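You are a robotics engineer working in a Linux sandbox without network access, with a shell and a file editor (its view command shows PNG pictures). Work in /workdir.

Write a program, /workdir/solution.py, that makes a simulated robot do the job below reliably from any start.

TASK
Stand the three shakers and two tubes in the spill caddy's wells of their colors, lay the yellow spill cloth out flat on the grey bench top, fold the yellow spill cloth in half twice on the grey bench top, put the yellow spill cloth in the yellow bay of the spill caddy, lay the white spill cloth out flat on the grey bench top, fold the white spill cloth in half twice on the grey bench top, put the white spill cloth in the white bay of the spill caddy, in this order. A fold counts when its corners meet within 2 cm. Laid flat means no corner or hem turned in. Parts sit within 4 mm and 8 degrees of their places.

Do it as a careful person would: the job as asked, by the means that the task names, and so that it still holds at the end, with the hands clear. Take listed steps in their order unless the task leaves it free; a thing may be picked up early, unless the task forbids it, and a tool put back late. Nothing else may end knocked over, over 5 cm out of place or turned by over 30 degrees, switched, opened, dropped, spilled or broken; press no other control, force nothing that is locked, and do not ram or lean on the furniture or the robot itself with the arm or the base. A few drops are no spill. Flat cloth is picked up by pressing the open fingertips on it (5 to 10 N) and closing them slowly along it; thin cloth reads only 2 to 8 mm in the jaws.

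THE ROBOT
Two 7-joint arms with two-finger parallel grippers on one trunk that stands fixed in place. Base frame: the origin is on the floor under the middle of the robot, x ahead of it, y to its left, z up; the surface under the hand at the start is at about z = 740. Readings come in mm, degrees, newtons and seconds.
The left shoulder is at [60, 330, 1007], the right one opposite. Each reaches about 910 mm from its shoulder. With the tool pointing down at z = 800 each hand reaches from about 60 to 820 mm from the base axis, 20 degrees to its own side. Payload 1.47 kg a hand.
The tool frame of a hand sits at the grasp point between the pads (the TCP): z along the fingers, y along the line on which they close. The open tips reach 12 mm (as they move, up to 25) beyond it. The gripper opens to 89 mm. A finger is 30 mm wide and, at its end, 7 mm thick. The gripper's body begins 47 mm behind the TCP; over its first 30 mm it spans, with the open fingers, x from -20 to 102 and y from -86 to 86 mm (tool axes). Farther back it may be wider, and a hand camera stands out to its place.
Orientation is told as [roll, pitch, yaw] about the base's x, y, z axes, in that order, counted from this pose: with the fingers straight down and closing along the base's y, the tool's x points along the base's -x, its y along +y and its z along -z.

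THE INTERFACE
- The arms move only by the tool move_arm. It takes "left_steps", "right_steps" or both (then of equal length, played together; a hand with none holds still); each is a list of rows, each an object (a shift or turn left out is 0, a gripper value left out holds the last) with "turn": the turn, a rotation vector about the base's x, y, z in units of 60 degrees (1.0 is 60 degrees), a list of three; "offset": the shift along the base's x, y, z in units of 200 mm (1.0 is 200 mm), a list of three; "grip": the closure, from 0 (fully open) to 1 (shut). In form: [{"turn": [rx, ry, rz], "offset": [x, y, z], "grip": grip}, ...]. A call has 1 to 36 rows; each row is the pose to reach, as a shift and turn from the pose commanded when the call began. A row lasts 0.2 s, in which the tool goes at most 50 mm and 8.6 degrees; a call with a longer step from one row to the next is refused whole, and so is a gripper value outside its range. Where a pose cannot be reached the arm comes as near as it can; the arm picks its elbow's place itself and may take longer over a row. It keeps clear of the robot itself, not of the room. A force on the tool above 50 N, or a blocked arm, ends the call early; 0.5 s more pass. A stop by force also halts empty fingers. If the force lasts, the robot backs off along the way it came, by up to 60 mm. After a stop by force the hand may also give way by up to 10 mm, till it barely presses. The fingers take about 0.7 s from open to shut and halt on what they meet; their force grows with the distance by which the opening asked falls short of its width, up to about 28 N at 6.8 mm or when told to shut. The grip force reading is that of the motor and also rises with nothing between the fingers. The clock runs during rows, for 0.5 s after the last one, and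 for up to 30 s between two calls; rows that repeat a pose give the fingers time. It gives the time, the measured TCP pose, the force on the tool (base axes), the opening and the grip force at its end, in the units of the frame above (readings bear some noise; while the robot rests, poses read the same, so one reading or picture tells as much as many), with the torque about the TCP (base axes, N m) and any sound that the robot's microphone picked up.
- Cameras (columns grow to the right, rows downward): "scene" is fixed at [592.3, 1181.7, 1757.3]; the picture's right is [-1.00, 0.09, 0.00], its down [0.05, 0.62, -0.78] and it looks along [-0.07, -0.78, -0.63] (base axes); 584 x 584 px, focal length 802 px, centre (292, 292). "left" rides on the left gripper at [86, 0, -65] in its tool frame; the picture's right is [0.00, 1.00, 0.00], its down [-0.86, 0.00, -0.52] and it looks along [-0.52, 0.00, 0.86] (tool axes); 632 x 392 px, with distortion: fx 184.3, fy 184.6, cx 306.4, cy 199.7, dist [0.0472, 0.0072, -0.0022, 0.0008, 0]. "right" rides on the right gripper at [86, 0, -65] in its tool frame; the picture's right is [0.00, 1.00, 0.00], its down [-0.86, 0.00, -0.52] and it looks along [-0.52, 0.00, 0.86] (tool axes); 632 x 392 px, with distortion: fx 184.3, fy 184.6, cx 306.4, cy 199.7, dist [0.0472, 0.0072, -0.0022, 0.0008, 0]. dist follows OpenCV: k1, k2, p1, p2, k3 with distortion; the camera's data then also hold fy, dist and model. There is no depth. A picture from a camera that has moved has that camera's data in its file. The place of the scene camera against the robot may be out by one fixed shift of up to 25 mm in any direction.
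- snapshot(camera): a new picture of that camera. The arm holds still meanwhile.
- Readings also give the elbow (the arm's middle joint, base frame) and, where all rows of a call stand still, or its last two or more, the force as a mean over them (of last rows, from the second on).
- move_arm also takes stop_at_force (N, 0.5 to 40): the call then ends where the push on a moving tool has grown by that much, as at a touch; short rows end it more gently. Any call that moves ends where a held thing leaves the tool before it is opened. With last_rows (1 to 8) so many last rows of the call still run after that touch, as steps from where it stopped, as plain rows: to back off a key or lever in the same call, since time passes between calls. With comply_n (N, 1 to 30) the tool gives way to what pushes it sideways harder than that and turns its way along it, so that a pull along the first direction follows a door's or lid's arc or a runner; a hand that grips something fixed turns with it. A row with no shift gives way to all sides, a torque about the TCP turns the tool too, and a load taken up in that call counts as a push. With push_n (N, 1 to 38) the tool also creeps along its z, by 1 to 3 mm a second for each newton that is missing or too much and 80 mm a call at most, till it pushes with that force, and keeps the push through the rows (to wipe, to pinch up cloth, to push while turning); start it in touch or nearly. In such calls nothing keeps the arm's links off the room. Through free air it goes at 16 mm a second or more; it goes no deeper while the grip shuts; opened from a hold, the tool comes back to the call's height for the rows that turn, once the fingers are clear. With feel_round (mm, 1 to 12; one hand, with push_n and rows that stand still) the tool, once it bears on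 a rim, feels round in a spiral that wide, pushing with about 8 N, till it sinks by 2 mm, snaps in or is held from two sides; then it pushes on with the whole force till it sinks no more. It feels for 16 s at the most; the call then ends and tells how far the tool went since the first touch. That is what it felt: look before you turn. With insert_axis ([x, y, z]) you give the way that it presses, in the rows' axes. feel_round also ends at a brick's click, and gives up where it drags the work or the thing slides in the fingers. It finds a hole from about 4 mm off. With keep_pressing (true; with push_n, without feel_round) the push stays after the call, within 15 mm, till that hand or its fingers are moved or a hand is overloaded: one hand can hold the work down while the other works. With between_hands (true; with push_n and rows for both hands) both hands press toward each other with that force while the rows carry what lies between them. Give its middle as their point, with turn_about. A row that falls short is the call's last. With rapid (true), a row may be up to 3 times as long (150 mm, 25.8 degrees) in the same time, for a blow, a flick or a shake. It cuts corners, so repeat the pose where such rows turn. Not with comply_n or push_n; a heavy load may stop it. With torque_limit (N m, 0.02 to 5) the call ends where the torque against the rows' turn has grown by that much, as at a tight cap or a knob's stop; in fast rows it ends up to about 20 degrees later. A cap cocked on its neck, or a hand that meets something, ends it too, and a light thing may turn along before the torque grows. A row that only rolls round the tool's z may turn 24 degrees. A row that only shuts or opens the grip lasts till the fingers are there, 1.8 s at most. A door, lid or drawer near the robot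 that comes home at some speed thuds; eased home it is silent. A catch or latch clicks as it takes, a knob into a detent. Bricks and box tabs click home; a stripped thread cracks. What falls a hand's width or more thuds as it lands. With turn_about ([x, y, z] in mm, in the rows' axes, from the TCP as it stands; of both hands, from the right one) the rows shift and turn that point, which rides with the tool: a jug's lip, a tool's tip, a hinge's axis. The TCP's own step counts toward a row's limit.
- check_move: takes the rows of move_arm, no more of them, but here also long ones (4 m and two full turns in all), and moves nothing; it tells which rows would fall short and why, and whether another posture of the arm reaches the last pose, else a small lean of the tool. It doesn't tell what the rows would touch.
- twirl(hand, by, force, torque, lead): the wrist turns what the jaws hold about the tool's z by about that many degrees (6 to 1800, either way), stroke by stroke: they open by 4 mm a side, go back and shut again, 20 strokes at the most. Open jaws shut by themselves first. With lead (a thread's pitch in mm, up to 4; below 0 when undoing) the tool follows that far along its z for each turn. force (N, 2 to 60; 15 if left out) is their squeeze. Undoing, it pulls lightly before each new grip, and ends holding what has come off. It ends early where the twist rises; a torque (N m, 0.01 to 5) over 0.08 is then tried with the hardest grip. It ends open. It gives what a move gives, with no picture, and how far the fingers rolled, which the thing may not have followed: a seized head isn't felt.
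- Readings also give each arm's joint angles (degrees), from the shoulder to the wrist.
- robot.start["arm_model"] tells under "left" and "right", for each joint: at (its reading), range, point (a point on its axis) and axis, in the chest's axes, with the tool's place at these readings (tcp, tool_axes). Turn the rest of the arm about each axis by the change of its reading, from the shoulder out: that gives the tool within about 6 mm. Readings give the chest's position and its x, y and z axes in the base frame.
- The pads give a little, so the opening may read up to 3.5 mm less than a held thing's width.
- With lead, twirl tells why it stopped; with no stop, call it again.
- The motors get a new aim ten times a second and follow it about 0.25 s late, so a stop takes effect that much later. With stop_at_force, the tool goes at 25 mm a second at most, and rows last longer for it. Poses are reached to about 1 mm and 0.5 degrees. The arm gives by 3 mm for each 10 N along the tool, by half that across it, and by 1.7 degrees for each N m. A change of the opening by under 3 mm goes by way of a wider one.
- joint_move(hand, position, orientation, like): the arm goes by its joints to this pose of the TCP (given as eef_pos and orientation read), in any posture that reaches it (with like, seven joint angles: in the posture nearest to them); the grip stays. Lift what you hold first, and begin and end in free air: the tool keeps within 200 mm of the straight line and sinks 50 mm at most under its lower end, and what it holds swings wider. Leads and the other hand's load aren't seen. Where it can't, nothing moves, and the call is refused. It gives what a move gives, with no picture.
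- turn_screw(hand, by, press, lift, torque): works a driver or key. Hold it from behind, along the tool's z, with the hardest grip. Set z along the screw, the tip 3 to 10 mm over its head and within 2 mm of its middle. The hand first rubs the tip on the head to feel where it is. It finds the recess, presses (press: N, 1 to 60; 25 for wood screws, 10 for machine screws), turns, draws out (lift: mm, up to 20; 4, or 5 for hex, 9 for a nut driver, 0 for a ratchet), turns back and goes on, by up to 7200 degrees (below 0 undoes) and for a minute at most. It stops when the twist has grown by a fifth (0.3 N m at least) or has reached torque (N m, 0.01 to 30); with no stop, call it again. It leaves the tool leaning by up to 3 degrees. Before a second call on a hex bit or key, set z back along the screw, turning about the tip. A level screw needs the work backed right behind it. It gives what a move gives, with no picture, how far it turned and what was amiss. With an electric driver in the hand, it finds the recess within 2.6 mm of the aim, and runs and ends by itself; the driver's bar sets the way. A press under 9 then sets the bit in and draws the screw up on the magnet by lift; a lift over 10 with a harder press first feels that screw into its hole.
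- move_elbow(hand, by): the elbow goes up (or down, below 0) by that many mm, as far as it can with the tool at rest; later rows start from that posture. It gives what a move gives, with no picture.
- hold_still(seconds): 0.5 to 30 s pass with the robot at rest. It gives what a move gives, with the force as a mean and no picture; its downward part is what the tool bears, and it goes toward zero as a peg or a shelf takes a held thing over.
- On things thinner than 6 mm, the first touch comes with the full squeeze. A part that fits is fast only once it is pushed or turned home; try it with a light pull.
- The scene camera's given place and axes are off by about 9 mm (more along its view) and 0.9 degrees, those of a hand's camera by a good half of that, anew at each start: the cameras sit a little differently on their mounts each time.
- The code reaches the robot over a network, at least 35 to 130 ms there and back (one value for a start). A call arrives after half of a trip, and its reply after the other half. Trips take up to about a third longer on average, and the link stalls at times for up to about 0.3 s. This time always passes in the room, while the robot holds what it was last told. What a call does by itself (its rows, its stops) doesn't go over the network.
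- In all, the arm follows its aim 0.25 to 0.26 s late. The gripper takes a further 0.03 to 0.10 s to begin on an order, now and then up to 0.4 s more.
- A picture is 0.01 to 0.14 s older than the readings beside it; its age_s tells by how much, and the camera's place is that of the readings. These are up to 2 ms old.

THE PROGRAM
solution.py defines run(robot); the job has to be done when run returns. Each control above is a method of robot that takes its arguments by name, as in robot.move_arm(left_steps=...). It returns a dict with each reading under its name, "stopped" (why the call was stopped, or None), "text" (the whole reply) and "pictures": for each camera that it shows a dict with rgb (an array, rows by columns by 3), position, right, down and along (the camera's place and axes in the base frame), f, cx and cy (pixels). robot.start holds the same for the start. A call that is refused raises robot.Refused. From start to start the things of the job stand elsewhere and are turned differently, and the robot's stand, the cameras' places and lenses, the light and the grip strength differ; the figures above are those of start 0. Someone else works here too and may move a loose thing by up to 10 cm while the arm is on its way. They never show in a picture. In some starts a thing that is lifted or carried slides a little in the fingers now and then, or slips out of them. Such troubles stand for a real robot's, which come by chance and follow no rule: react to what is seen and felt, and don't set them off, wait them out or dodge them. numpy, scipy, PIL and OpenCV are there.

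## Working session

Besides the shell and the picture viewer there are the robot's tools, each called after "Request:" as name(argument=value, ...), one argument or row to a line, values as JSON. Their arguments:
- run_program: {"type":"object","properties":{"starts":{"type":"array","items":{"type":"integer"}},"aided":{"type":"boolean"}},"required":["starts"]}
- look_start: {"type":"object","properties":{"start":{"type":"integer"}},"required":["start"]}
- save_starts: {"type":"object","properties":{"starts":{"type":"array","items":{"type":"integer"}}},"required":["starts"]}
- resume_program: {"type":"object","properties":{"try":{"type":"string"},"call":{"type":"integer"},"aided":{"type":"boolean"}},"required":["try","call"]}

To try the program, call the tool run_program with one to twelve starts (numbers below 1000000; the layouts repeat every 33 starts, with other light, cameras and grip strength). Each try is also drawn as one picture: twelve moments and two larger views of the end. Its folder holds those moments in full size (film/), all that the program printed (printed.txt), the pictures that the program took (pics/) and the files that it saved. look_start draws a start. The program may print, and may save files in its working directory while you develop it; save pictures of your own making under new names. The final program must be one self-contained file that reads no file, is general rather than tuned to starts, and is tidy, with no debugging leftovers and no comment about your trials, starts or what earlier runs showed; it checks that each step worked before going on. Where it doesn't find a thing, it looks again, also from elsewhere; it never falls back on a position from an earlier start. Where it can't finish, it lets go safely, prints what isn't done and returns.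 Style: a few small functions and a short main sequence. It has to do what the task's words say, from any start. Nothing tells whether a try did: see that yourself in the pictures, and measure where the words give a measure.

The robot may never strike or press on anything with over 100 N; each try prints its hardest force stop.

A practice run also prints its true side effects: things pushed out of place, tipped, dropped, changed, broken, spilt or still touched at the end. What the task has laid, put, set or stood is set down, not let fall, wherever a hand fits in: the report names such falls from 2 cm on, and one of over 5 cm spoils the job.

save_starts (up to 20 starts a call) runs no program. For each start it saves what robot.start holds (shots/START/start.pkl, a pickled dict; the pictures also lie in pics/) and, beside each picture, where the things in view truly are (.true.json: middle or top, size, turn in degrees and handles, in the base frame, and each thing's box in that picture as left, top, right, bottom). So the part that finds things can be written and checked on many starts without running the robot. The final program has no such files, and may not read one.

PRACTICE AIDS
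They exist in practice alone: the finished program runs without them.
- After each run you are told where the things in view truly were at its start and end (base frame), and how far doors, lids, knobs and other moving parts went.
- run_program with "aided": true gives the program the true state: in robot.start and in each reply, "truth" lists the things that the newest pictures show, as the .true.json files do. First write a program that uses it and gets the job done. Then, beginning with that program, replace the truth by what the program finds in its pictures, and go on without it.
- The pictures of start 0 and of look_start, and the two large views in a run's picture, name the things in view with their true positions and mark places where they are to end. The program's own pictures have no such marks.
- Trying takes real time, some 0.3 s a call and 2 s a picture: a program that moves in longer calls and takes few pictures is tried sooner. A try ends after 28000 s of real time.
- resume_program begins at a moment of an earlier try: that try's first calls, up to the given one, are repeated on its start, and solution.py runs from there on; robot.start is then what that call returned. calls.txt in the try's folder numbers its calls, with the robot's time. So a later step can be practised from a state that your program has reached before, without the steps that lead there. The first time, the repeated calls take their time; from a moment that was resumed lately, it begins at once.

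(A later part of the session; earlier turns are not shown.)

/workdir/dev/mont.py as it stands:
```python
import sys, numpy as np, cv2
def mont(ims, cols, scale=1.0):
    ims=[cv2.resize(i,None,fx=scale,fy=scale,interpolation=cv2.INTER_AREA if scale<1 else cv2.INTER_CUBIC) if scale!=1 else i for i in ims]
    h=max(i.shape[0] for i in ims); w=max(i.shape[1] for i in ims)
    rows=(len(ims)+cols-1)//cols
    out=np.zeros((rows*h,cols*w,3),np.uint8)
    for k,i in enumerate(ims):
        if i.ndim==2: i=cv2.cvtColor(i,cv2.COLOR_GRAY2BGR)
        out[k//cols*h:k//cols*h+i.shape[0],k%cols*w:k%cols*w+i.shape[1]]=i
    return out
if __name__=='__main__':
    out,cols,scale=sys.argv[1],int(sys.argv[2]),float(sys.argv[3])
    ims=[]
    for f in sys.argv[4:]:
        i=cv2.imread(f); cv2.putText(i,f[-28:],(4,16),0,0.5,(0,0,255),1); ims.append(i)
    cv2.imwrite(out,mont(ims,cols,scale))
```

View /workdir/dev/view/a.png

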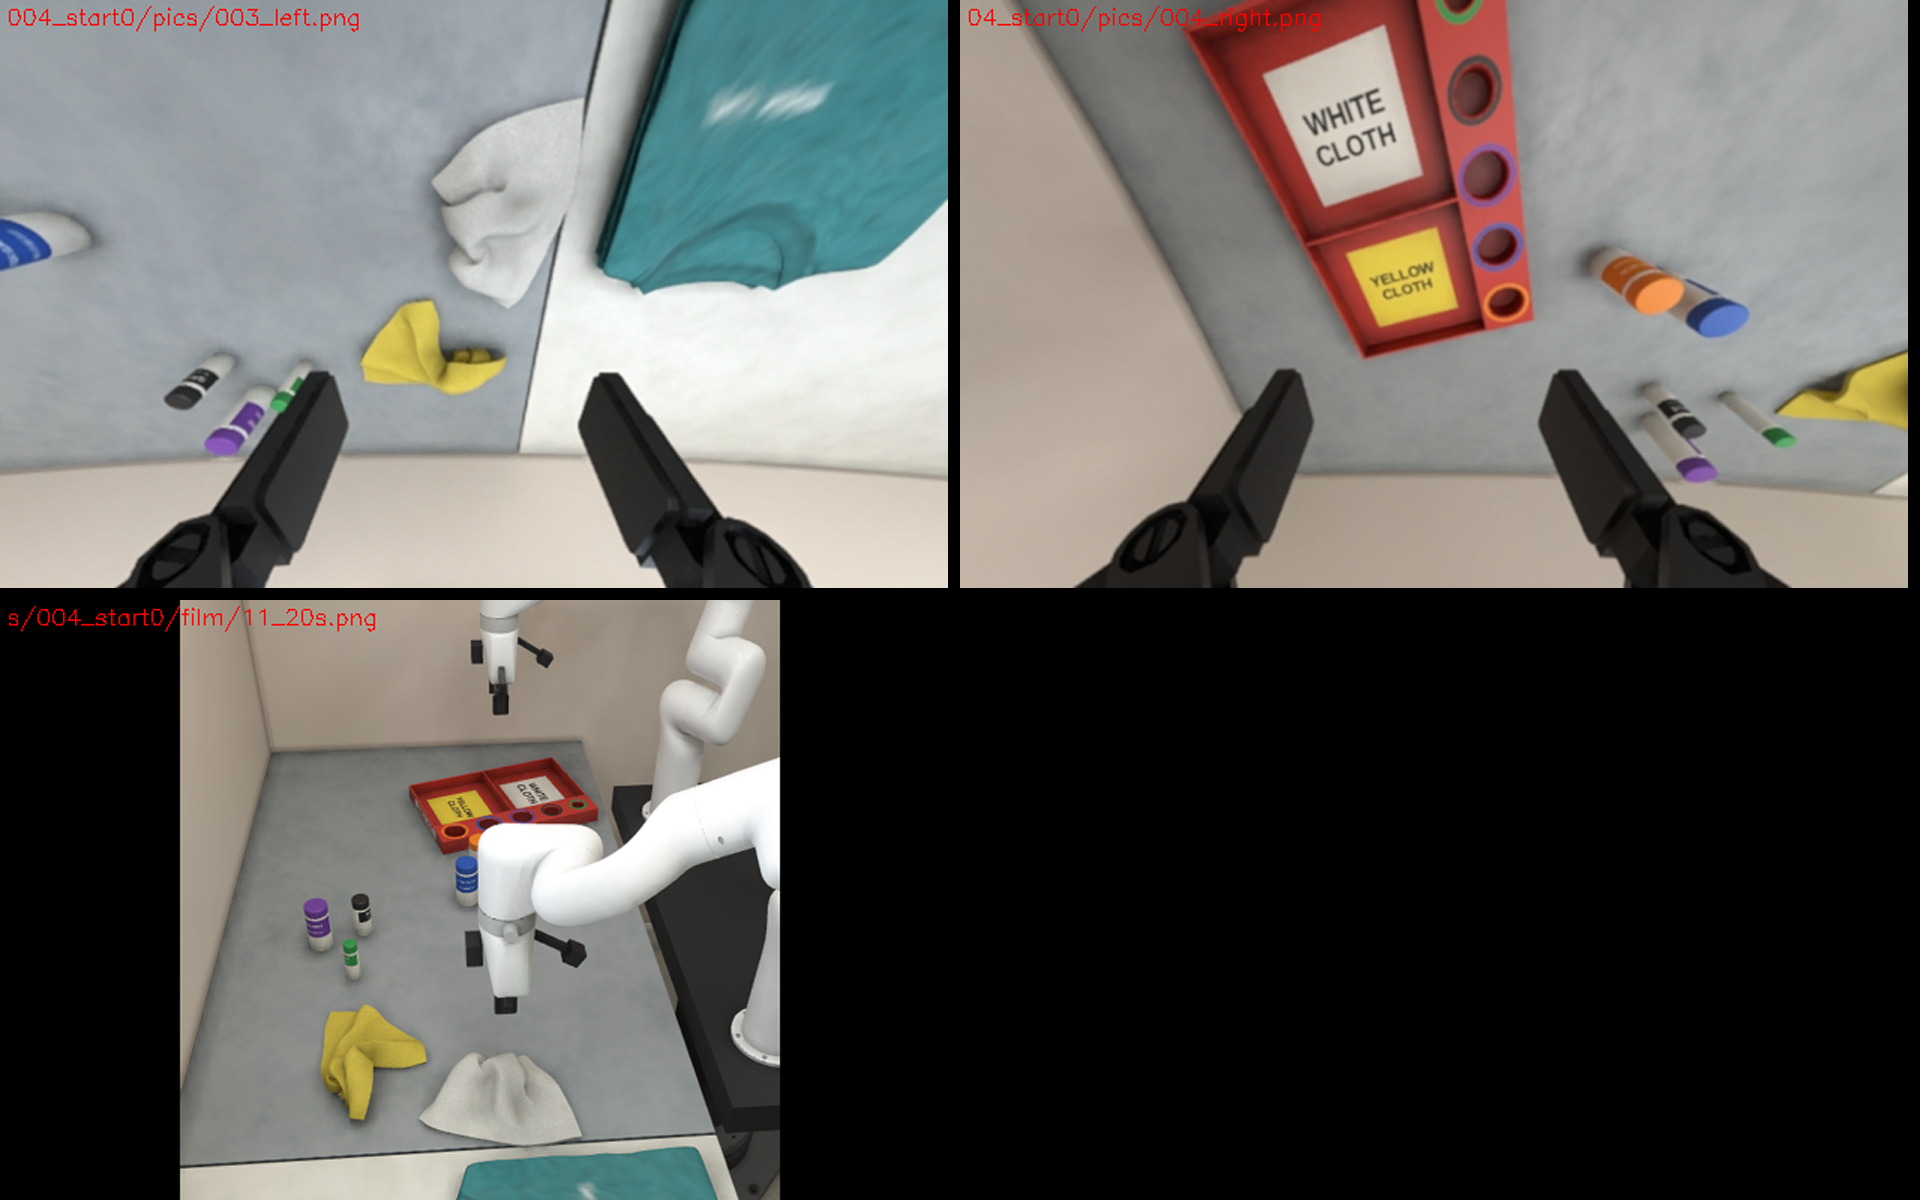

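View /workdir/runs/004_start0/film.png

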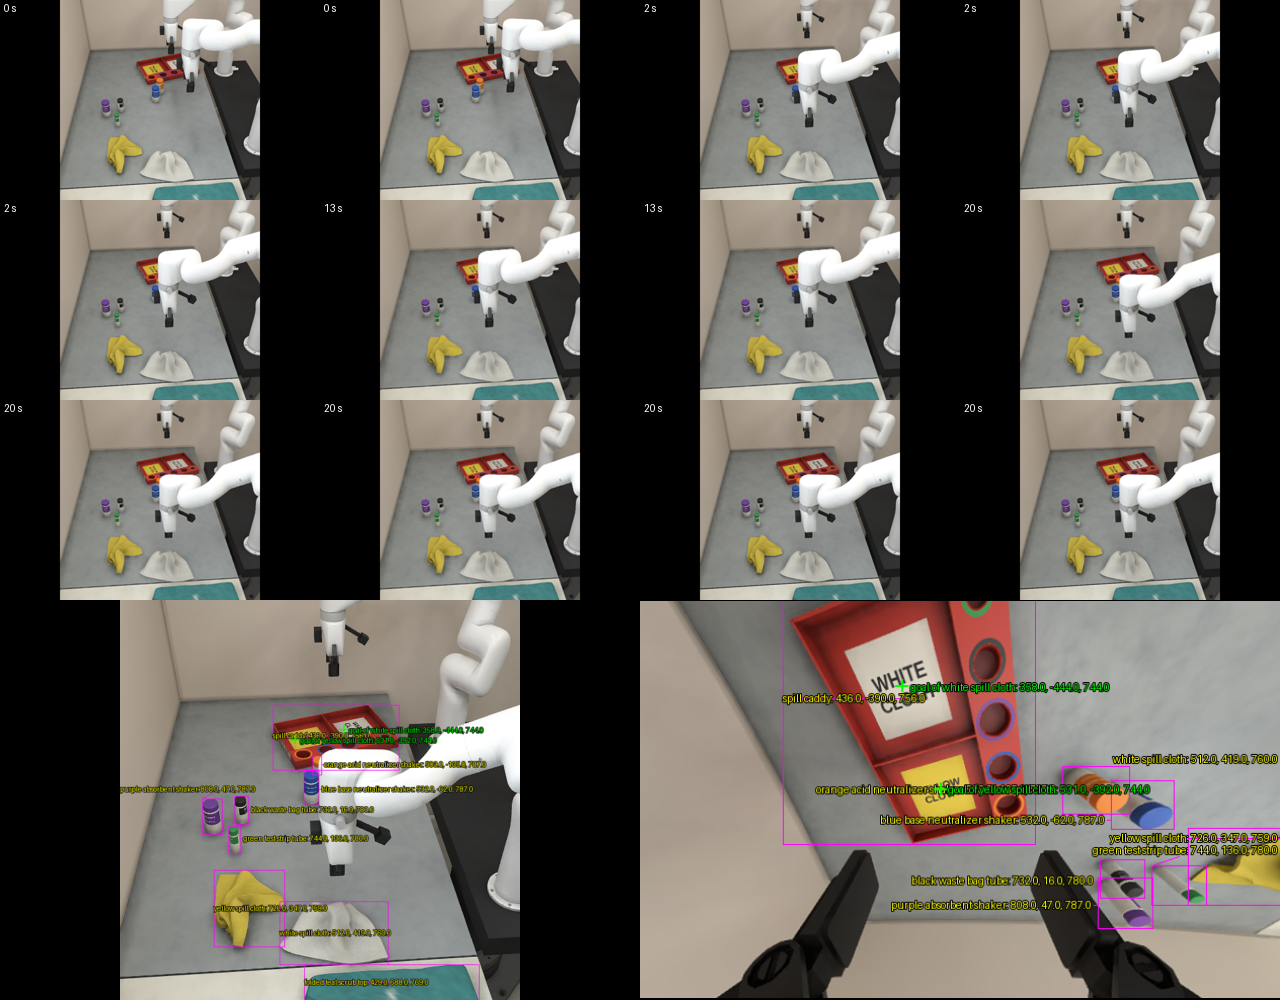

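```bash
cd /workdir; cat > dev/rig0.py <<'E'
import time, math, json
import numpy as np, cv2
from scipy.spatial.transform import Rotation as Rot
R0=np.diag([-1.,1.,-1.])
HANDS=('left','right')
def rot_of(p):
    return Rot.from_rotvec(np.radians([p[5],-p[4],0])).as_matrix()@Rot.from_euler('z',p[3],degrees=True).as_matrix()@R0
def pose(x,y,z,yaw,lx=0,ly=0): return np.array([x,y,z,yaw,lx,ly],float)
def grip_of(w): return float(np.clip(1-w/88.6,0,1))
class Rig:
    def __init__(s,robot):
        s.robot=robot; s.pose={'left':np.zeros(6),'right':np.zeros(6)}
        s.pose['left'][3]=150; s.pose['right'][3]=-150
        s.n=0; s.t0=time.time(); s.truth={}
        s.note(robot.start)
    def note(s,r):
        for t in r.get('truth',[]): s.truth[t['name']]=t
        if 'left_eef_pos' not in r: return r
        s.last=r
        for h in HANDS:
            R=Rot.from_euler('xyz',r[h+'_orientation'],degrees=True).as_matrix()@R0
            z=R[:,2]; a=math.degrees(math.acos(np.clip(-z[2],-1,1))); l=z[:2]/max(np.hypot(*z[:2]),1e-9)*a
            M=rot_of([0,0,0,0,*l]).T@R
            yaw=math.degrees(math.atan2(-M[1,0],M[0,0]))
            old=s.pose[h][3]
            s.pose[h]=np.array([*r[h+'_eef_pos'],old+(yaw-old+180)%360-180,*l])
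        return r
    def rows(s,h,poses,grips):
        p0=s.pose[h]; Ra=rot_of(p0); out=[]
        for p,g in zip(poses,grips):
            r={'offset':[float(v) for v in (p[:3]-p0[:3])/200],'turn':[float(v) for v in Rot.from_matrix(rot_of(p)@Ra.T).as_rotvec(degrees=True)/60]}
            if g is not None: r['grip']=float(g)
            out.append(r)
        return out
    def play(s,paths,grips=None,**kw):
        n=len(next(iter(paths.values()))); grips=grips or {}
        i=0
        while i<n:
            j=min(n,i+36)
            for h,P in paths.items():
                far=[k for k in range(i,j) if abs(P[k][3]-s.pose[h][3])>150]
                if far: j=max(i+1,far[0])
            a={h+'_steps':s.rows(h,P[i:j],grips.get(h,[None]*n)[i:j]) for h,P in paths.items()}
            r=s.note(s.robot.move_arm(**a,**kw)); s.n+=1
            if r['stopped']: print('  stopped:',r['stopped']); break
            i=j
        return r
    def go(s,step=40,turn=7.5,grip=None,hold=0,kw={},**goals):
        goals={h:(np.array(g,float)[None] if np.ndim(g)==1 else np.array(g,float)) for h,g in goals.items()}
        cur={h:s.pose[h].copy() for h in goals}; paths={h:[] for h in goals}
        for k in range(len(next(iter(goals.values())))):
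            n=max(1,*[math.ceil(max(np.linalg.norm(g[k][:3]-cur[h][:3])/step,np.linalg.norm(g[k][3:]-cur[h][3:])/turn)) for h,g in goals.items()])
            for h,g in goals.items():
                paths[h]+=[cur[h]+(g[k]-cur[h])*i/n for i in range(1,n+1)]; cur[h]=g[k]
        for h in paths: paths[h]+=[paths[h][-1]]*hold
        n=len(next(iter(paths.values())))
        grips=None if grip is None else {h:[grip]*n for h in paths}
        return s.play(paths,grips,**kw)
    def fingers(s,hands,grips,**kw):
        r=s.note(s.robot.move_arm(**{h+'_steps':[{'grip':float(g)} for g in grips] for h in hands},**kw)); s.n+=1
        if r['stopped']: print('  stopped:',r['stopped'])
        return r
    def snap(s,c,name=None):
        r=s.note(s.robot.snapshot(camera=c)); s.n+=1
        p=r['pictures'][c]
        if name: cv2.imwrite(f'x_{s.n:03d}_{name}_{c}.png',p['rgb'][...,::-1])
        return p
    def say(s,tag,h):
        r=s.last
        print(f"[{s.n} t={r['t']} rt={time.time()-s.t0:.0f}] {tag} {h}",np.round(s.pose[h],1).tolist(),'F',r[h+'_contact_force'],'open',r[h+'_opening'],'gf',r[h+'_grip_force'])
    def cloth(s,c):
        t=s.truth[c+' spill cloth']; C=np.array(t['corners'])
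        print('   ',c,[[int(v) for v in x] for x in t['corners']],'top',t['top_z'],'sides',[int(np.linalg.norm(C[i]-C[(i+1)%4])) for i in range(4)])
        return C
E
cat > solution.py <<'E'
import sys; sys.path.insert(0,'/workdir/dev')
from rig0 import *
def run(robot):
    g=Rig(robot); L='left'
    C=g.cloth('yellow')
    g.go(left=pose(600,340,950,180), right=pose(400,-100,1050,-180)); g.say('turned',L); print(g.last['left_joint angles'],g.last['right_joint angles'])
    g.snap('left','above')
    p=C[0][:2]+[26,-14]
    g.go(left=pose(*p,790,150),grip=grip_of(36),hold=2); g.say('over',L)
    g.snap('left','over')
    g.go(left=pose(*p,755,150),step=4,kw=dict(stop_at_force=4)); g.say('touch',L)
    g.fingers([L],np.linspace(grip_of(36),1,8).tolist()+[1,1],push_n=7); g.say('pinch',L)
    g.snap('left','pinch')
    g.go(left=pose(*p,860,150),step=20); g.say('lift',L)
    g.snap('scene','lift'); g.cloth('yellow')
    g.go(left=[pose(600,300,1000,150),pose(500,180,1170,150)],right=pose(450,-200,950,-90,0,55),step=30,hold=5) if 0 else g.go(left=[pose(600,300,1000,150),pose(500,180,1170,150)],step=30,hold=5)
    g.say('hang',L)
    g.go(right=pose(500,-150,1000,-270,0,80),hold=1); g.say('watch','right')
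    g.snap('scene','hang'); g.snap('right','hang'); g.snap('left','hang'); g.cloth('yellow')
    g.go(left=pose(500,180,1170,240),hold=3)
    g.snap('scene','hang2'); g.snap('right','hang2'); g.cloth('yellow')
    g.go(left=[pose(620,180,1150,180),pose(620,180,1080,180),pose(280,180,800,180),pose(260,180,775,180)],step=25); g.say('laid',L)
    g.fingers([L],[0.5,0.5]); g.go(left=pose(420,180,1000,180),grip=0)
    g.snap('scene','laid'); g.snap('left','laid'); g.cloth('yellow'); g.say('end',L)
E
```

```text
(no output)
```

Request:
run_program(
  starts=[0],
  aided=true,
)

```text
start 0: the program ran to its end; ended at 45 s after 23 calls; force stops 0; side effects: none; picture: runs/005_start0/film.png
truly, at the start (base frame, mm): spill caddy middle [436.0, -390.0, 756.0], turned 107.0 degrees; orange acid neutralizer shaker middle [503.0, -135.0, 787.0], turned -74.0 degrees; blue base neutralizer shaker middle [532.0, -62.0, 787.0], turned 178.0 degrees; purple absorbent shaker middle [808.0, 47.0, 787.0], turned 160.0 degrees; black waste bag tube middle [732.0, 16.0, 780.0], turned -96.0 degrees; green test strip tube middle [744.0, 136.0, 780.0], turned 138.0 degrees; yellow spill cloth middle [726.0, 347.0, 759.0]; grey bench top top [599.0, -98.0, 740.0], turned -90.0 degrees; yellow bay of the spill caddy top [531.0, -392.0, 744.0], turned 107.0 degrees; white spill cloth middle [512.0, 419.0, 760.0]; white bay of the spill caddy top [358.0, -444.0, 744.0], turned 107.0 degrees
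truly, at the end (base frame, mm): spill caddy middle [436.0, -390.0, 756.0], turned 107.0 degrees; orange acid neutralizer shaker middle [503.0, -135.0, 787.0], turned -74.0 degrees; blue base neutralizer shaker middle [532.0, -62.0, 787.0], turned 178.0 degrees; purple absorbent shaker middle [808.0, 47.0, 787.0], turned 160.0 degrees; black waste bag tube middle [732.0, 16.0, 780.0], turned -96.0 degrees; green test strip tube middle [744.0, 136.0, 780.0], turned 138.0 degrees; yellow spill cloth middle [395.0, 181.0, 749.0]; grey bench top top [599.0, -98.0, 740.0], turned -90.0 degrees; yellow bay of the spill caddy top [531.0, -392.0, 744.0], turned 107.0 degrees; white spill cloth middle [512.0, 419.0, 760.0]; white bay of the spill caddy top [358.0, -444.0, 744.0], turned 107.0 degrees
    yellow [[620, 342, 743], [779, 224, 743], [784, 343, 743], [713, 452, 755]] top 807.0 sides [198, 119, 130, 144]
[2 t=6.1 rt=6] turned left [599.8, 341.7, 950.5, 180.0, -0.2, 0.0] F [0.1, -0.4, -0.7] open 88.6 gf 0.0
[16.6, 15.1, -19.9, 101.7, 5.6, 64.4, -5.1] [28.2, -13.5, 5.2, 117.3, 1.4, 75.9, 32.9]
[4 t=8.3 rt=12] over left [646.0, 327.0, 788.6, 149.8, 0.1, 0.0] F [0.6, -0.1, 0.7] open 35.4 gf 0.1
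  stopped: stopped in row 7 (left hand): the force on the tool changed by as much as was asked; the commanded pose now lies on the row's line, as far along as the tool got
[6 t=10.5 rt=18] touch left [645.5, 328.3, 769.1, 149.9, 0.1, 0.0] F [0.8, 0.2, 0.5] open 35.4 gf 0.2
[7 t=19.5 rt=42] pinch left [647.4, 328.5, 768.6, 149.9, 0.7, -0.0] F [0.9, 0.8, 7.3] open 6.6 gf 10.3
[9 t=21.3 rt=50] lift left [644.2, 326.9, 855.4, 149.9, -0.6, 0.1] F [-0.9, 0.2, -0.5] open 5.7 gf 8.7
    yellow [[615, 345, 841], [734, 223, 744], [779, 236, 743], [730, 450, 752]] top 846.0 sides [196, 46, 219, 179]
[11 t=25.9 rt=63] hang left [499.9, 180.7, 1171.9, 150.3, -0.2, 0.1] F [-0.3, 0.1, -0.4] open 5.7 gf 9.1
[12 t=30.1 rt=75] watch right [499.6, -150.4, 1001.0, -269.9, -0.1, 80.2] F [-0.1, -0.3, 0.5] open 88.7 gf 0.1
    yellow [[470, 198, 1157], [542, 75, 981], [575, 87, 969], [536, 245, 964]] top 1162.0 sides [226, 37, 162, 209]
    yellow [[439, 221, 961], [483, 147, 1154], [605, 213, 976], [598, 246, 966]] top 1159.0 sides [211, 225, 35, 161]
[19 t=41.2 rt=120] laid left [258.7, 180.7, 775.5, 180.4, 0.4, -0.3] F [0.6, 0.3, 1.1] open 4.3 gf 27.4
    yellow [[224, 191, 768], [466, 79, 749], [561, 158, 743], [393, 265, 743]] top 770.0 sides [267, 123, 199, 186]
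[23 t=44.6 rt=129] end left [420.2, 178.2, 999.1, 179.9, -0.3, -0.1] F [0.4, 0.6, -0.5] open 88.8 gf 0.1
```

```bash
cd /workdir; python3 dev/mont.py dev/view/a.png 3 0.9 runs/005_start0/x_*left.png runs/005_start0/x_*right.png;  python3 dev/mont.py dev/view/b.png 4 0.8 runs/005_start0/x_*scene.png
```

```text
(no output)
```

View /workdir/dev/view/a.png

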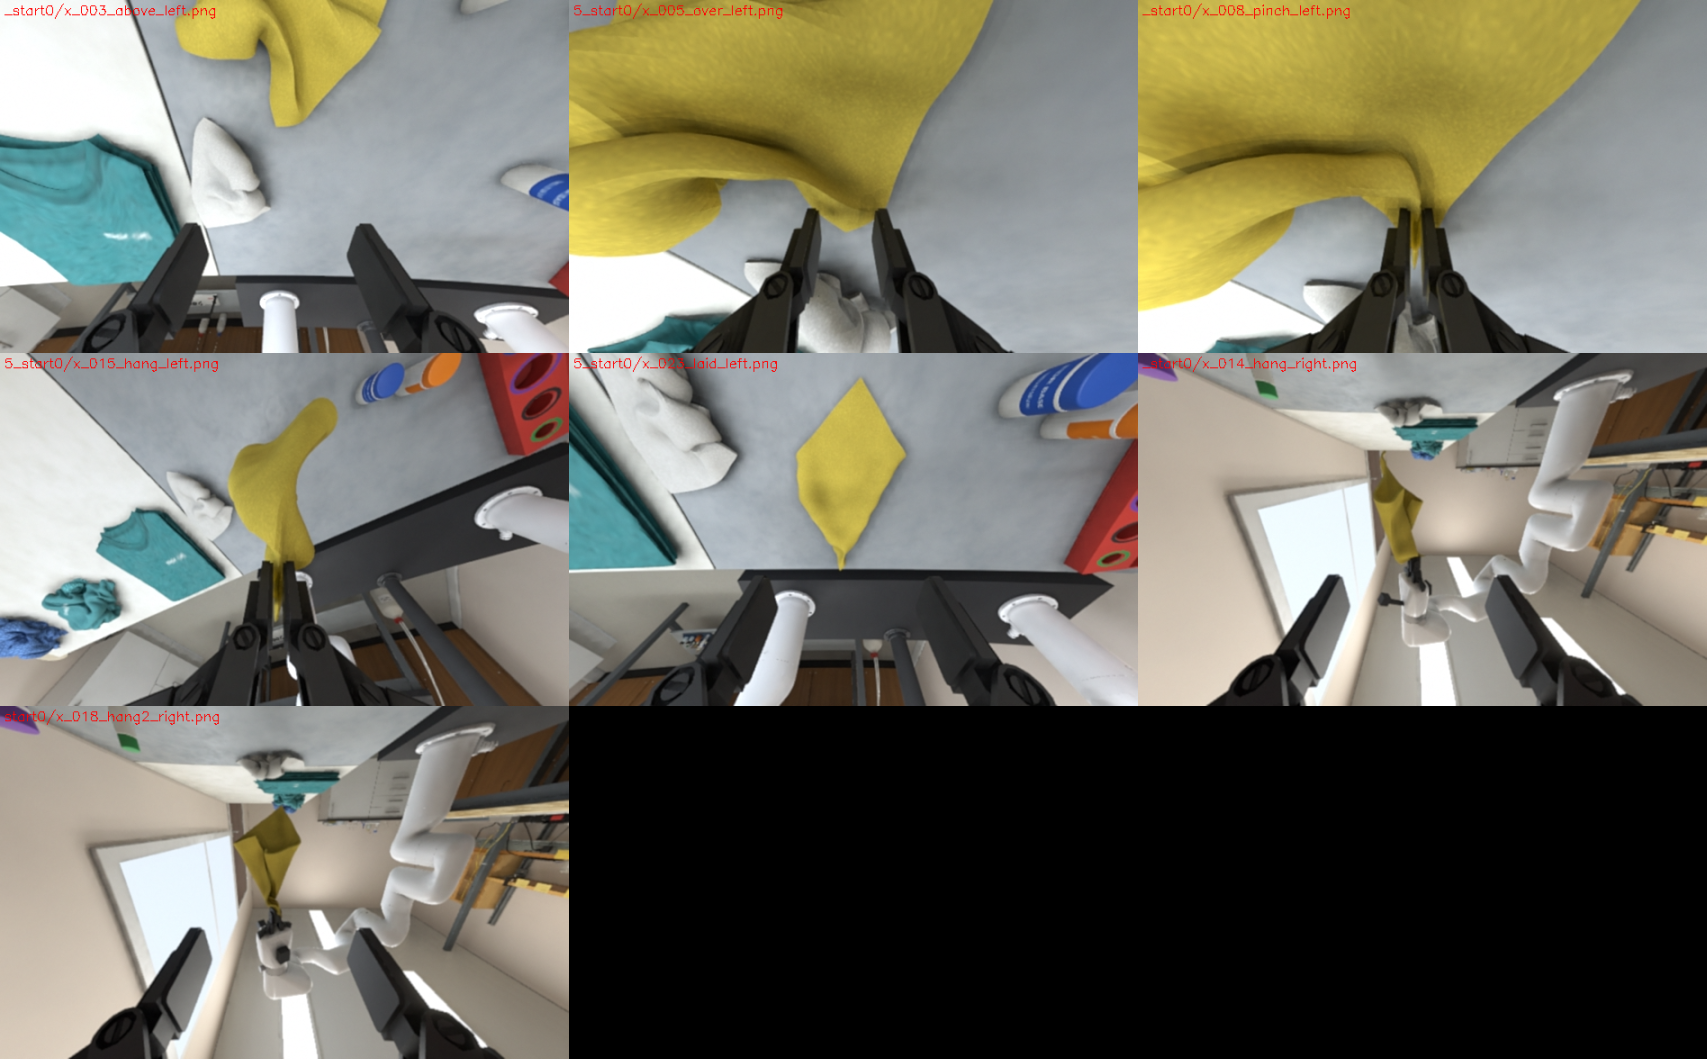

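View /workdir/dev/view/b.png

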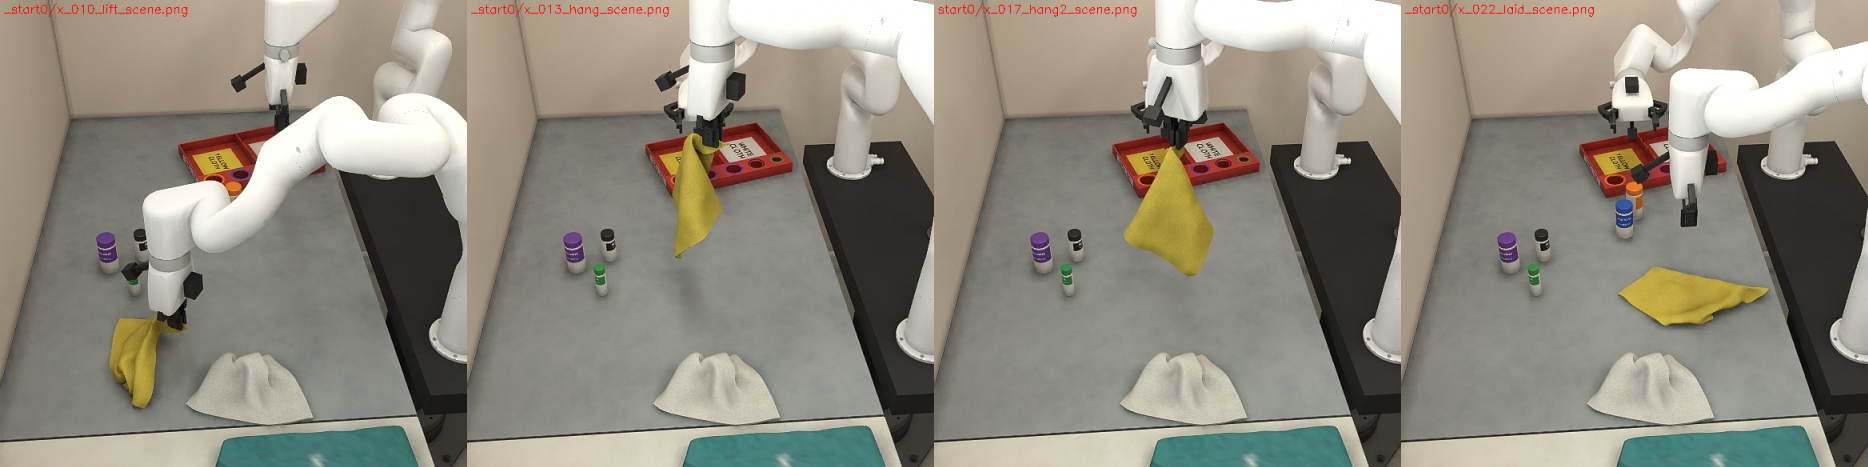

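```bash
cd /workdir; cat >> dev/rig0.py <<'E'

def project(pic,P):
    P=np.asarray(P,float); d=P-pic['position']
    z=d@pic['along']; x=d@pic['right']/z; y=d@pic['down']/z
    if 'dist' in pic:
        k1,k2,p1,p2,k3=pic['dist']; r2=x*x+y*y; k=1+k1*r2+k2*r2*r2+k3*r2**3
        x,y=x*k+2*p1*x*y+p2*(r2+2*x*x),y*k+p1*(r2+2*y*y)+2*p2*x*y
    return np.stack([pic['f']*x+pic['cx'],pic.get('fy',pic['f'])*y+pic['cy']],-1),z
def ortho(pic,cx,cy,half=200,z=743,res=1.0,grid=True):
    n=int(2*half/res); a=(np.arange(n)+.5)*res-half
    X,Y=np.meshgrid(cx-a,cy-a,indexing='ij')
    uv,zz=project(pic,np.stack([X,Y,np.full_like(X,z)],-1)); uv[zz<=0]=-1
    im=cv2.remap(np.ascontiguousarray(pic['rgb'][...,::-1]),uv[...,0].astype('f4'),uv[...,1].astype('f4'),cv2.INTER_CUBIC)
    if grid:
        for x in range(int((cx-half)//50+1)*50,int(cx+half),50):
            r=int((cx+half-x)/res); cv2.putText(im,str(x),(0,r+4),0,.35,(0,0,255),1)
            for y in range(int((cy-half)//50+1)*50,int(cy+half),50):
                c=int((cy+half-y)/res); cv2.circle(im,(c,r),1,(0,0,255),-1); cv2.putText(im,str(y),(c-10,10),0,.35,(0,0,255),1)
    return im
def loadpic(path):
    p=json.load(open(path[:-4]+'.json')); p={k:(np.array(v) if isinstance(v,list) else v) for k,v in p.items()}
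    p['rgb']=cv2.imread(path)[...,::-1].copy(); return p
def pinch(g,goals,w=36,force=7,n=3,z0=790):
    hs=list(goals)
    g.go(grip=grip_of(w),hold=1,**{h:pose(p[0],p[1],z0,*p[2:]) for h,p in goals.items()})
    g.go(step=6,**{h:pose(p[0],p[1],768,*p[2:]) for h,p in goals.items()})
    for h in hs: g.say('down',h)
    g.fingers(hs,[grip_of(w)]*2+np.linspace(grip_of(w),1,n+1).tolist()[1:],push_n=force)
    for h in hs: g.say('pinch',h)
E
cat > solution.py <<'E'
import sys; sys.path.insert(0,'/workdir/dev')
from rig0 import *
def run(robot):
    g=Rig(robot) if 'left_eef_pos' in robot.start else None
    if g is None:
        robot.start.update(robot.hold_still(seconds=0.5)); g=Rig(robot)
    L,R='left','right'
    g.go(left=pose(290,190,860,180),right=pose(450,-100,1000,-270)); g.snap(L,'close')
    # edge from A(224,191) to B(466,79)
    A=np.array([224,191.]);B=np.array([466,79.]); e=(B-A)/np.linalg.norm(B-A); n=np.array([-e[1],e[0]])
    a=A+e*28+n*10; b=B-e*15+n*18
    ang=math.degrees(math.atan2(e[1],e[0]))
    # left: camera outward (-e); right: camera outward (+e)
    g.go(left=pose(*a,860,ang+360-10),right=pose(*b,860,ang-180)); print(g.last['left_joint angles'],g.last['right_joint angles'])
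    pinch(g,{L:(*a,ang+350),R:(*b,ang-180)})
    g.snap(L,'pinch'); g.snap(R,'pinch')
    g.go(left=[pose(*a,900,ang+350),pose(560,280,1080,270)],right=[pose(*b,900,ang-180),pose(560,70,1080,-270)],step=25,hold=3)
    g.say('up',L); g.say('up',R); g.snap('scene','up'); g.snap(R,'up')
    for k in range(6):
        g.go(left=pose(560,280+6*(k+1),1080,270),step=3,hold=2); g.say('st',L); g.say('st',R)
        if abs(g.last['left_contact_force'][1]-g.last['right_contact_force'][1])>5: break
    g.snap('scene','st'); g.snap(R,'st'); g.snap(L,'st')
E
```

```text
(no output)
```

Request:
resume_program(
  try="005_start0",
  call=23,
)

```text
start 0: the program ran to its end; ended at 75 s after 18 calls; force stops 0; side effects: spill cloth yellow is still touched; picture: runs/006_start0/film.png
truly, at the start (base frame, mm): spill caddy middle [436.0, -390.0, 756.0], turned 107.0 degrees; orange acid neutralizer shaker middle [503.0, -135.0, 787.0], turned -74.0 degrees; blue base neutralizer shaker middle [532.0, -62.0, 787.0], turned 178.0 degrees; purple absorbent shaker middle [808.0, 47.0, 787.0], turned 160.0 degrees; black waste bag tube middle [732.0, 16.0, 780.0], turned -96.0 degrees; green test strip tube middle [744.0, 136.0, 780.0], turned 138.0 degrees; yellow spill cloth middle [726.0, 347.0, 759.0]; grey bench top top [599.0, -98.0, 740.0], turned -90.0 degrees; yellow bay of the spill caddy top [531.0, -392.0, 744.0], turned 107.0 degrees; white spill cloth middle [512.0, 419.0, 760.0]; white bay of the spill caddy top [358.0, -444.0, 744.0], turned 107.0 degrees
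truly, at the end (base frame, mm): spill caddy middle [436.0, -390.0, 756.0], turned 107.0 degrees; orange acid neutralizer shaker middle [503.0, -135.0, 787.0], turned -74.0 degrees; blue base neutralizer shaker middle [532.0, -62.0, 787.0], turned 178.0 degrees; purple absorbent shaker middle [808.0, 47.0, 787.0], turned 160.0 degrees; black waste bag tube middle [732.0, 16.0, 780.0], turned -96.0 degrees; green test strip tube middle [744.0, 136.0, 780.0], turned 138.0 degrees; yellow spill cloth middle [560.0, 174.0, 985.0]; grey bench top top [599.0, -98.0, 740.0], turned -90.0 degrees; white spill cloth middle [512.0, 419.0, 760.0]; white bay of the spill caddy top [358.0, -444.0, 744.0], turned 107.0 degrees
[4.4, -46.2, 35.5, 167.7, 30.0, 56.7, 158.0] [36.8, 29.4, 12.5, 95.5, -7.3, 56.0, 76.6]
[5 t=55.4 rt=14] down left [252.6, 188.6, 768.4, 325.5, 0.3, -0.3] F [1.4, 0.8, 5.4] open 36.2 gf 0.1
[5 t=55.4 rt=14] down right [459.4, 101.5, 769.4, -204.8, 0.1, 0.3] F [1.2, 0.6, 1.2] open 35.6 gf 0.2
[6 t=62.8 rt=37] pinch left [253.6, 188.1, 769.5, 325.2, 0.3, 0.1] F [-0.6, 0.1, 5.7] open 3.5 gf 28.0
[6 t=62.8 rt=37] pinch right [460.8, 103.2, 771.5, -204.7, 0.3, 0.6] F [0.1, 0.2, 6.8] open 7.3 gf 13.4
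[9 t=68.5 rt=58] up left [557.8, 280.6, 1078.9, 270.4, -0.1, -0.0] F [-0.6, -0.7, -0.3] open 3.5 gf 27.7
[9 t=68.5 rt=58] up right [557.6, 68.0, 1075.3, -270.2, -0.6, 0.0] F [0.5, 0.3, -0.3] open 4.1 gf 28.2
[12 t=70.2 rt=65] st left [560.8, 285.7, 1079.0, 270.0, -0.1, -0.1] F [0.1, -0.6, 0.6] open 3.5 gf 27.9
[12 t=70.2 rt=65] st right [557.5, 68.0, 1075.4, -270.2, -0.6, 0.0] F [-0.1, 0.9, 0.1] open 4.1 gf 27.8
[13 t=71.8 rt=69] st left [560.3, 291.8, 1080.0, 269.6, -0.1, 0.4] F [-0.2, -1.1, 0.5] open 3.5 gf 28.5
[13 t=71.8 rt=69] st right [557.5, 68.1, 1075.3, -270.2, -0.6, 0.0] F [0.6, 1.3, 0.5] open 4.1 gf 27.5
[14 t=73.4 rt=73] st left [560.7, 297.5, 1078.2, 270.2, -0.1, -0.2] F [0.5, -1.6, 0.0] open 3.5 gf 27.8
[14 t=73.4 rt=73] st right [557.5, 68.3, 1075.4, -270.2, -0.6, 0.0] F [1.1, 1.6, 0.1] open 4.1 gf 28.0
[15 t=75.1 rt=77] st left [559.4, 304.3, 1079.7, 269.9, 0.3, -0.3] F [0.0, -2.1, 0.8] open 3.5 gf 27.9
[15 t=75.1 rt=77] st right [557.3, 68.7, 1075.5, -270.1, -0.6, 0.1] F [0.0, 3.1, -0.5] open 4.1 gf 27.8
```

```bash
cd /workdir; python3 dev/mont.py dev/view/a.png 3 0.9 runs/006_start0/x_*left.png runs/006_start0/x_*right.png runs/006_start0/x_*st_scene.png; cat runs/006_start0/calls.txt | tail -22
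```

```text
20 42.9 s move_arm
21 44.9 s move_arm
22 45.0 s snapshot
23 45.1 s snapshot
24 48.0 s move_arm
25 48.1 s snapshot
26 52.7 s move_arm
27 54.0 s move_arm
28 55.4 s move_arm
29 62.8 s move_arm
30 62.9 s snapshot
31 63.1 s snapshot
32 68.5 s move_arm
33 68.6 s snapshot
34 68.8 s snapshot
35 70.2 s move_arm
36 71.8 s move_arm
37 73.4 s move_arm
38 75.1 s move_arm
39 75.2 s snapshot
40 75.3 s snapshot
41 75.4 s snapshot
```

View /workdir/dev/view/a.png

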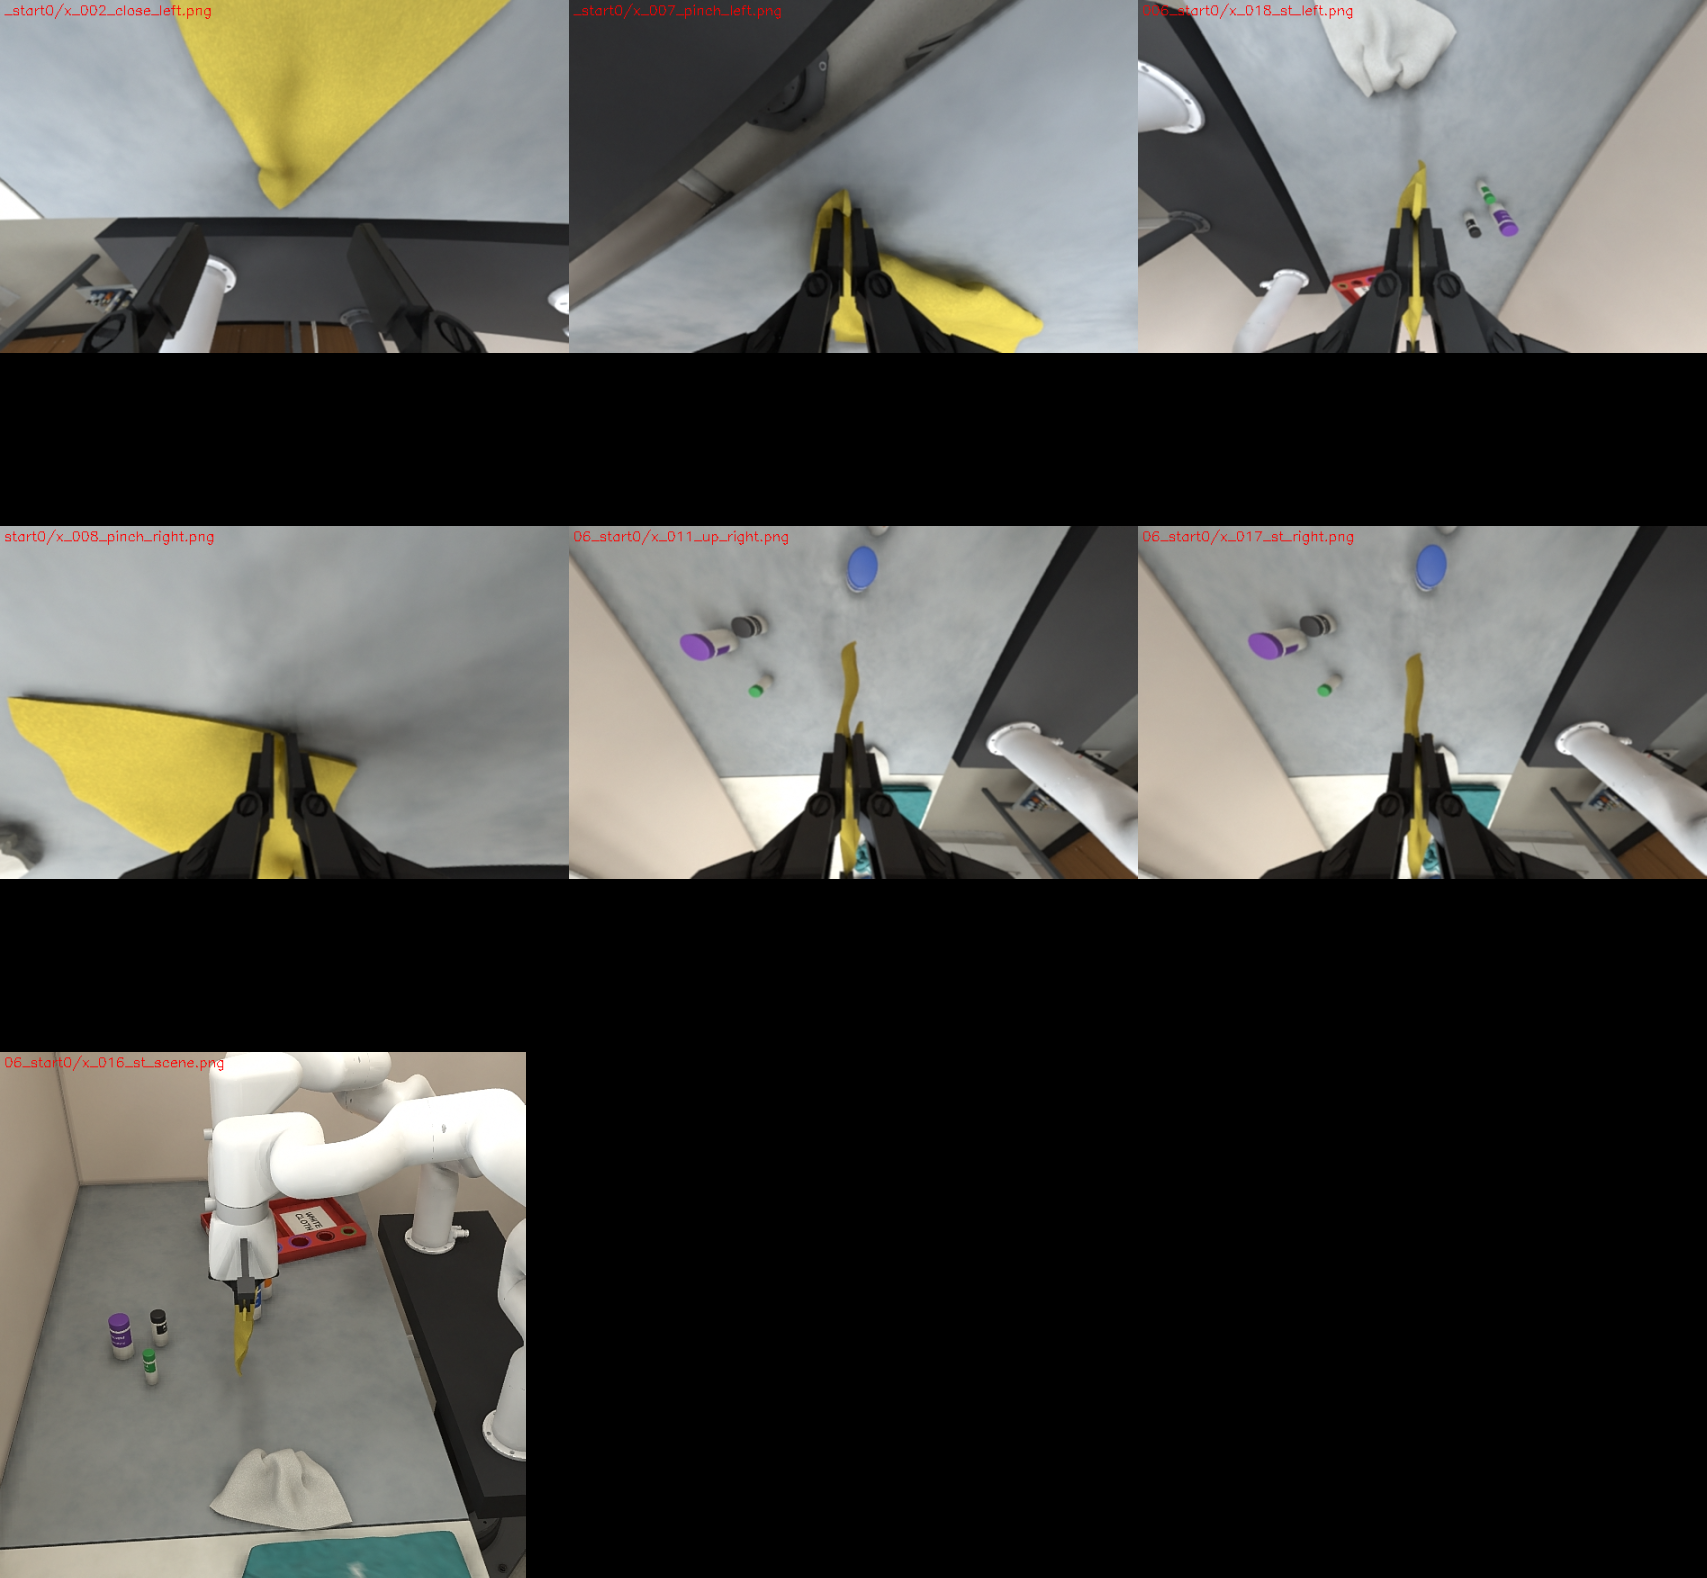

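```bash
cd /workdir; cat >> dev/rig0.py <<'E'
def rig(robot,yl=150,yr=-150):
    if 'left_eef_pos' not in robot.start: robot.start.update(robot.hold_still(seconds=0.5))
    g=Rig(robot); g.pose['left'][3]=yl; g.pose['right'][3]=yr; g.note(robot.start); return g
def top(g,name,cx,cy,h='left',half=200,z=1000):
    yaw=180 if h=='left' else -180
    g.go(grip=0,**{h:pose(cx-50,cy,z,yaw,25,0)})
    p=g.snap(h); cv2.imwrite(f'o_{g.n:03d}_{name}.png',ortho(p,cx,cy,half,res=half/300)); return p
E
cat > solution.py <<'E'
import sys; sys.path.insert(0,'/workdir/dev')
from rig0 import *
def run(robot):
    g=rig(robot); L,R='left','right'
    way=[(620,1040),(620,1000),(560,900),(380,790),(330,772)]
    g.go(left=[pose(x,292,z,270) for x,z in way],right=[pose(x,68,z,-270) for x,z in way],step=25)
    g.snap('scene','down'); g.say('down',L); g.say('down',R)
    g.fingers([L,R],[grip_of(40)])
    g.go(left=pose(330,292,860,270),right=pose(330,68,860,-270),step=20)
    g.go(right=pose(400,-200,1000,-200),left=pose(400,180,1000,180))
    top(g,'flat',450,180); g.snap('scene','flat'); g.cloth('yellow')
E
```

```text
(no output)
```

Request:
resume_program(
  try="006_start0",
  call=38,
  aided=true,
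)

```text
start 0: the program crashed; ended at 74 s after 2 calls; force stops 0; side effects: spill cloth yellow is still touched; picture: runs/007_start0/film.png
truly, at the start (base frame, mm): spill caddy middle [436.0, -390.0, 756.0], turned 107.0 degrees; orange acid neutralizer shaker middle [503.0, -135.0, 787.0], turned -74.0 degrees; blue base neutralizer shaker middle [532.0, -62.0, 787.0], turned 178.0 degrees; purple absorbent shaker middle [808.0, 47.0, 787.0], turned 160.0 degrees; black waste bag tube middle [732.0, 16.0, 780.0], turned -96.0 degrees; green test strip tube middle [744.0, 136.0, 780.0], turned 138.0 degrees; yellow spill cloth middle [726.0, 347.0, 759.0]; grey bench top top [599.0, -98.0, 740.0], turned -90.0 degrees; yellow bay of the spill caddy top [531.0, -392.0, 744.0], turned 107.0 degrees; white spill cloth middle [512.0, 419.0, 760.0]; white bay of the spill caddy top [358.0, -444.0, 744.0], turned 107.0 degrees
truly, at the end (base frame, mm): spill caddy middle [436.0, -390.0, 756.0], turned 107.0 degrees; orange acid neutralizer shaker middle [503.0, -135.0, 787.0], turned -74.0 degrees; blue base neutralizer shaker middle [532.0, -62.0, 787.0], turned 178.0 degrees; purple absorbent shaker middle [808.0, 47.0, 787.0], turned 160.0 degrees; black waste bag tube middle [732.0, 16.0, 780.0], turned -96.0 degrees; green test strip tube middle [744.0, 136.0, 780.0], turned 138.0 degrees; yellow spill cloth middle [594.0, 278.0, 845.0]; grey bench top top [599.0, -98.0, 740.0], turned -90.0 degrees; yellow bay of the spill caddy top [531.0, -392.0, 744.0], turned 107.0 degrees; white spill cloth middle [512.0, 419.0, 760.0]; white bay of the spill caddy top [358.0, -444.0, 744.0], turned 107.0 degrees
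Traceback (most recent call last):
  File "solution.py", line 6, in run
    g.go(left=[pose(x,292,z,270) for x,z in way],right=[pose(x,68,z,-270) for x,z in way],step=25)
    ~~~~^^^^^^^^^^^^^^^^^^^^^^^^^^^^^^^^^^^^^^^^^^^^^^^^^^^^^^^^^^^^^^^^^^^^^^^^^^^^^^^^^^^^^^^^^^
  File "/workdir/dev/rig0.py", line 58, in go
    return s.play(paths,grips,**kw)
           ~~~~~~^^^^^^^^^^^^^^^^^^
  File "/workdir/dev/rig0.py", line 44, in play
    r=s.note(s.robot.move_arm(**a,**kw)); s.n+=1
             ~~~~~~~~~~~~~~~~^^^^^^^^^^
Refused: row 1 steps farther than a row can; nothing moved
```

```bash
cd /workdir; python3 dev/mont.py dev/view/a.png 3 1 runs/007_start0/o_*.png runs/007_start0/x_*scene.png
```

```text
[ WARN:0@0.008] global loadsave.cpp:275 findDecoder imread_('runs/007_start0/o_*.png'): can't open/read file: check file path/integrity
[ WARN:0@0.008] global loadsave.cpp:275 findDecoder imread_('runs/007_start0/x_*scene.png'): can't open/read file: check file path/integrity
Traceback (most recent call last):
  File "/workdir/dev/mont.py", line 16, in <module>
    cv2.imwrite(out,mont(ims,cols,scale))
                    ~~~~^^^^^^^^^^^^^^^^
  File "/workdir/dev/mont.py", line 4, in mont
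    h=max(i.shape[0] for i in ims); w=max(i.shape[1] for i in ims)
  File "/workdir/dev/mont.py", line 4, in <genexpr>
    h=max(i.shape[0] for i in ims); w=max(i.shape[1] for i in ims)
          ^^^^^^^
AttributeError: 'NoneType' object has no attribute 'shape'
```

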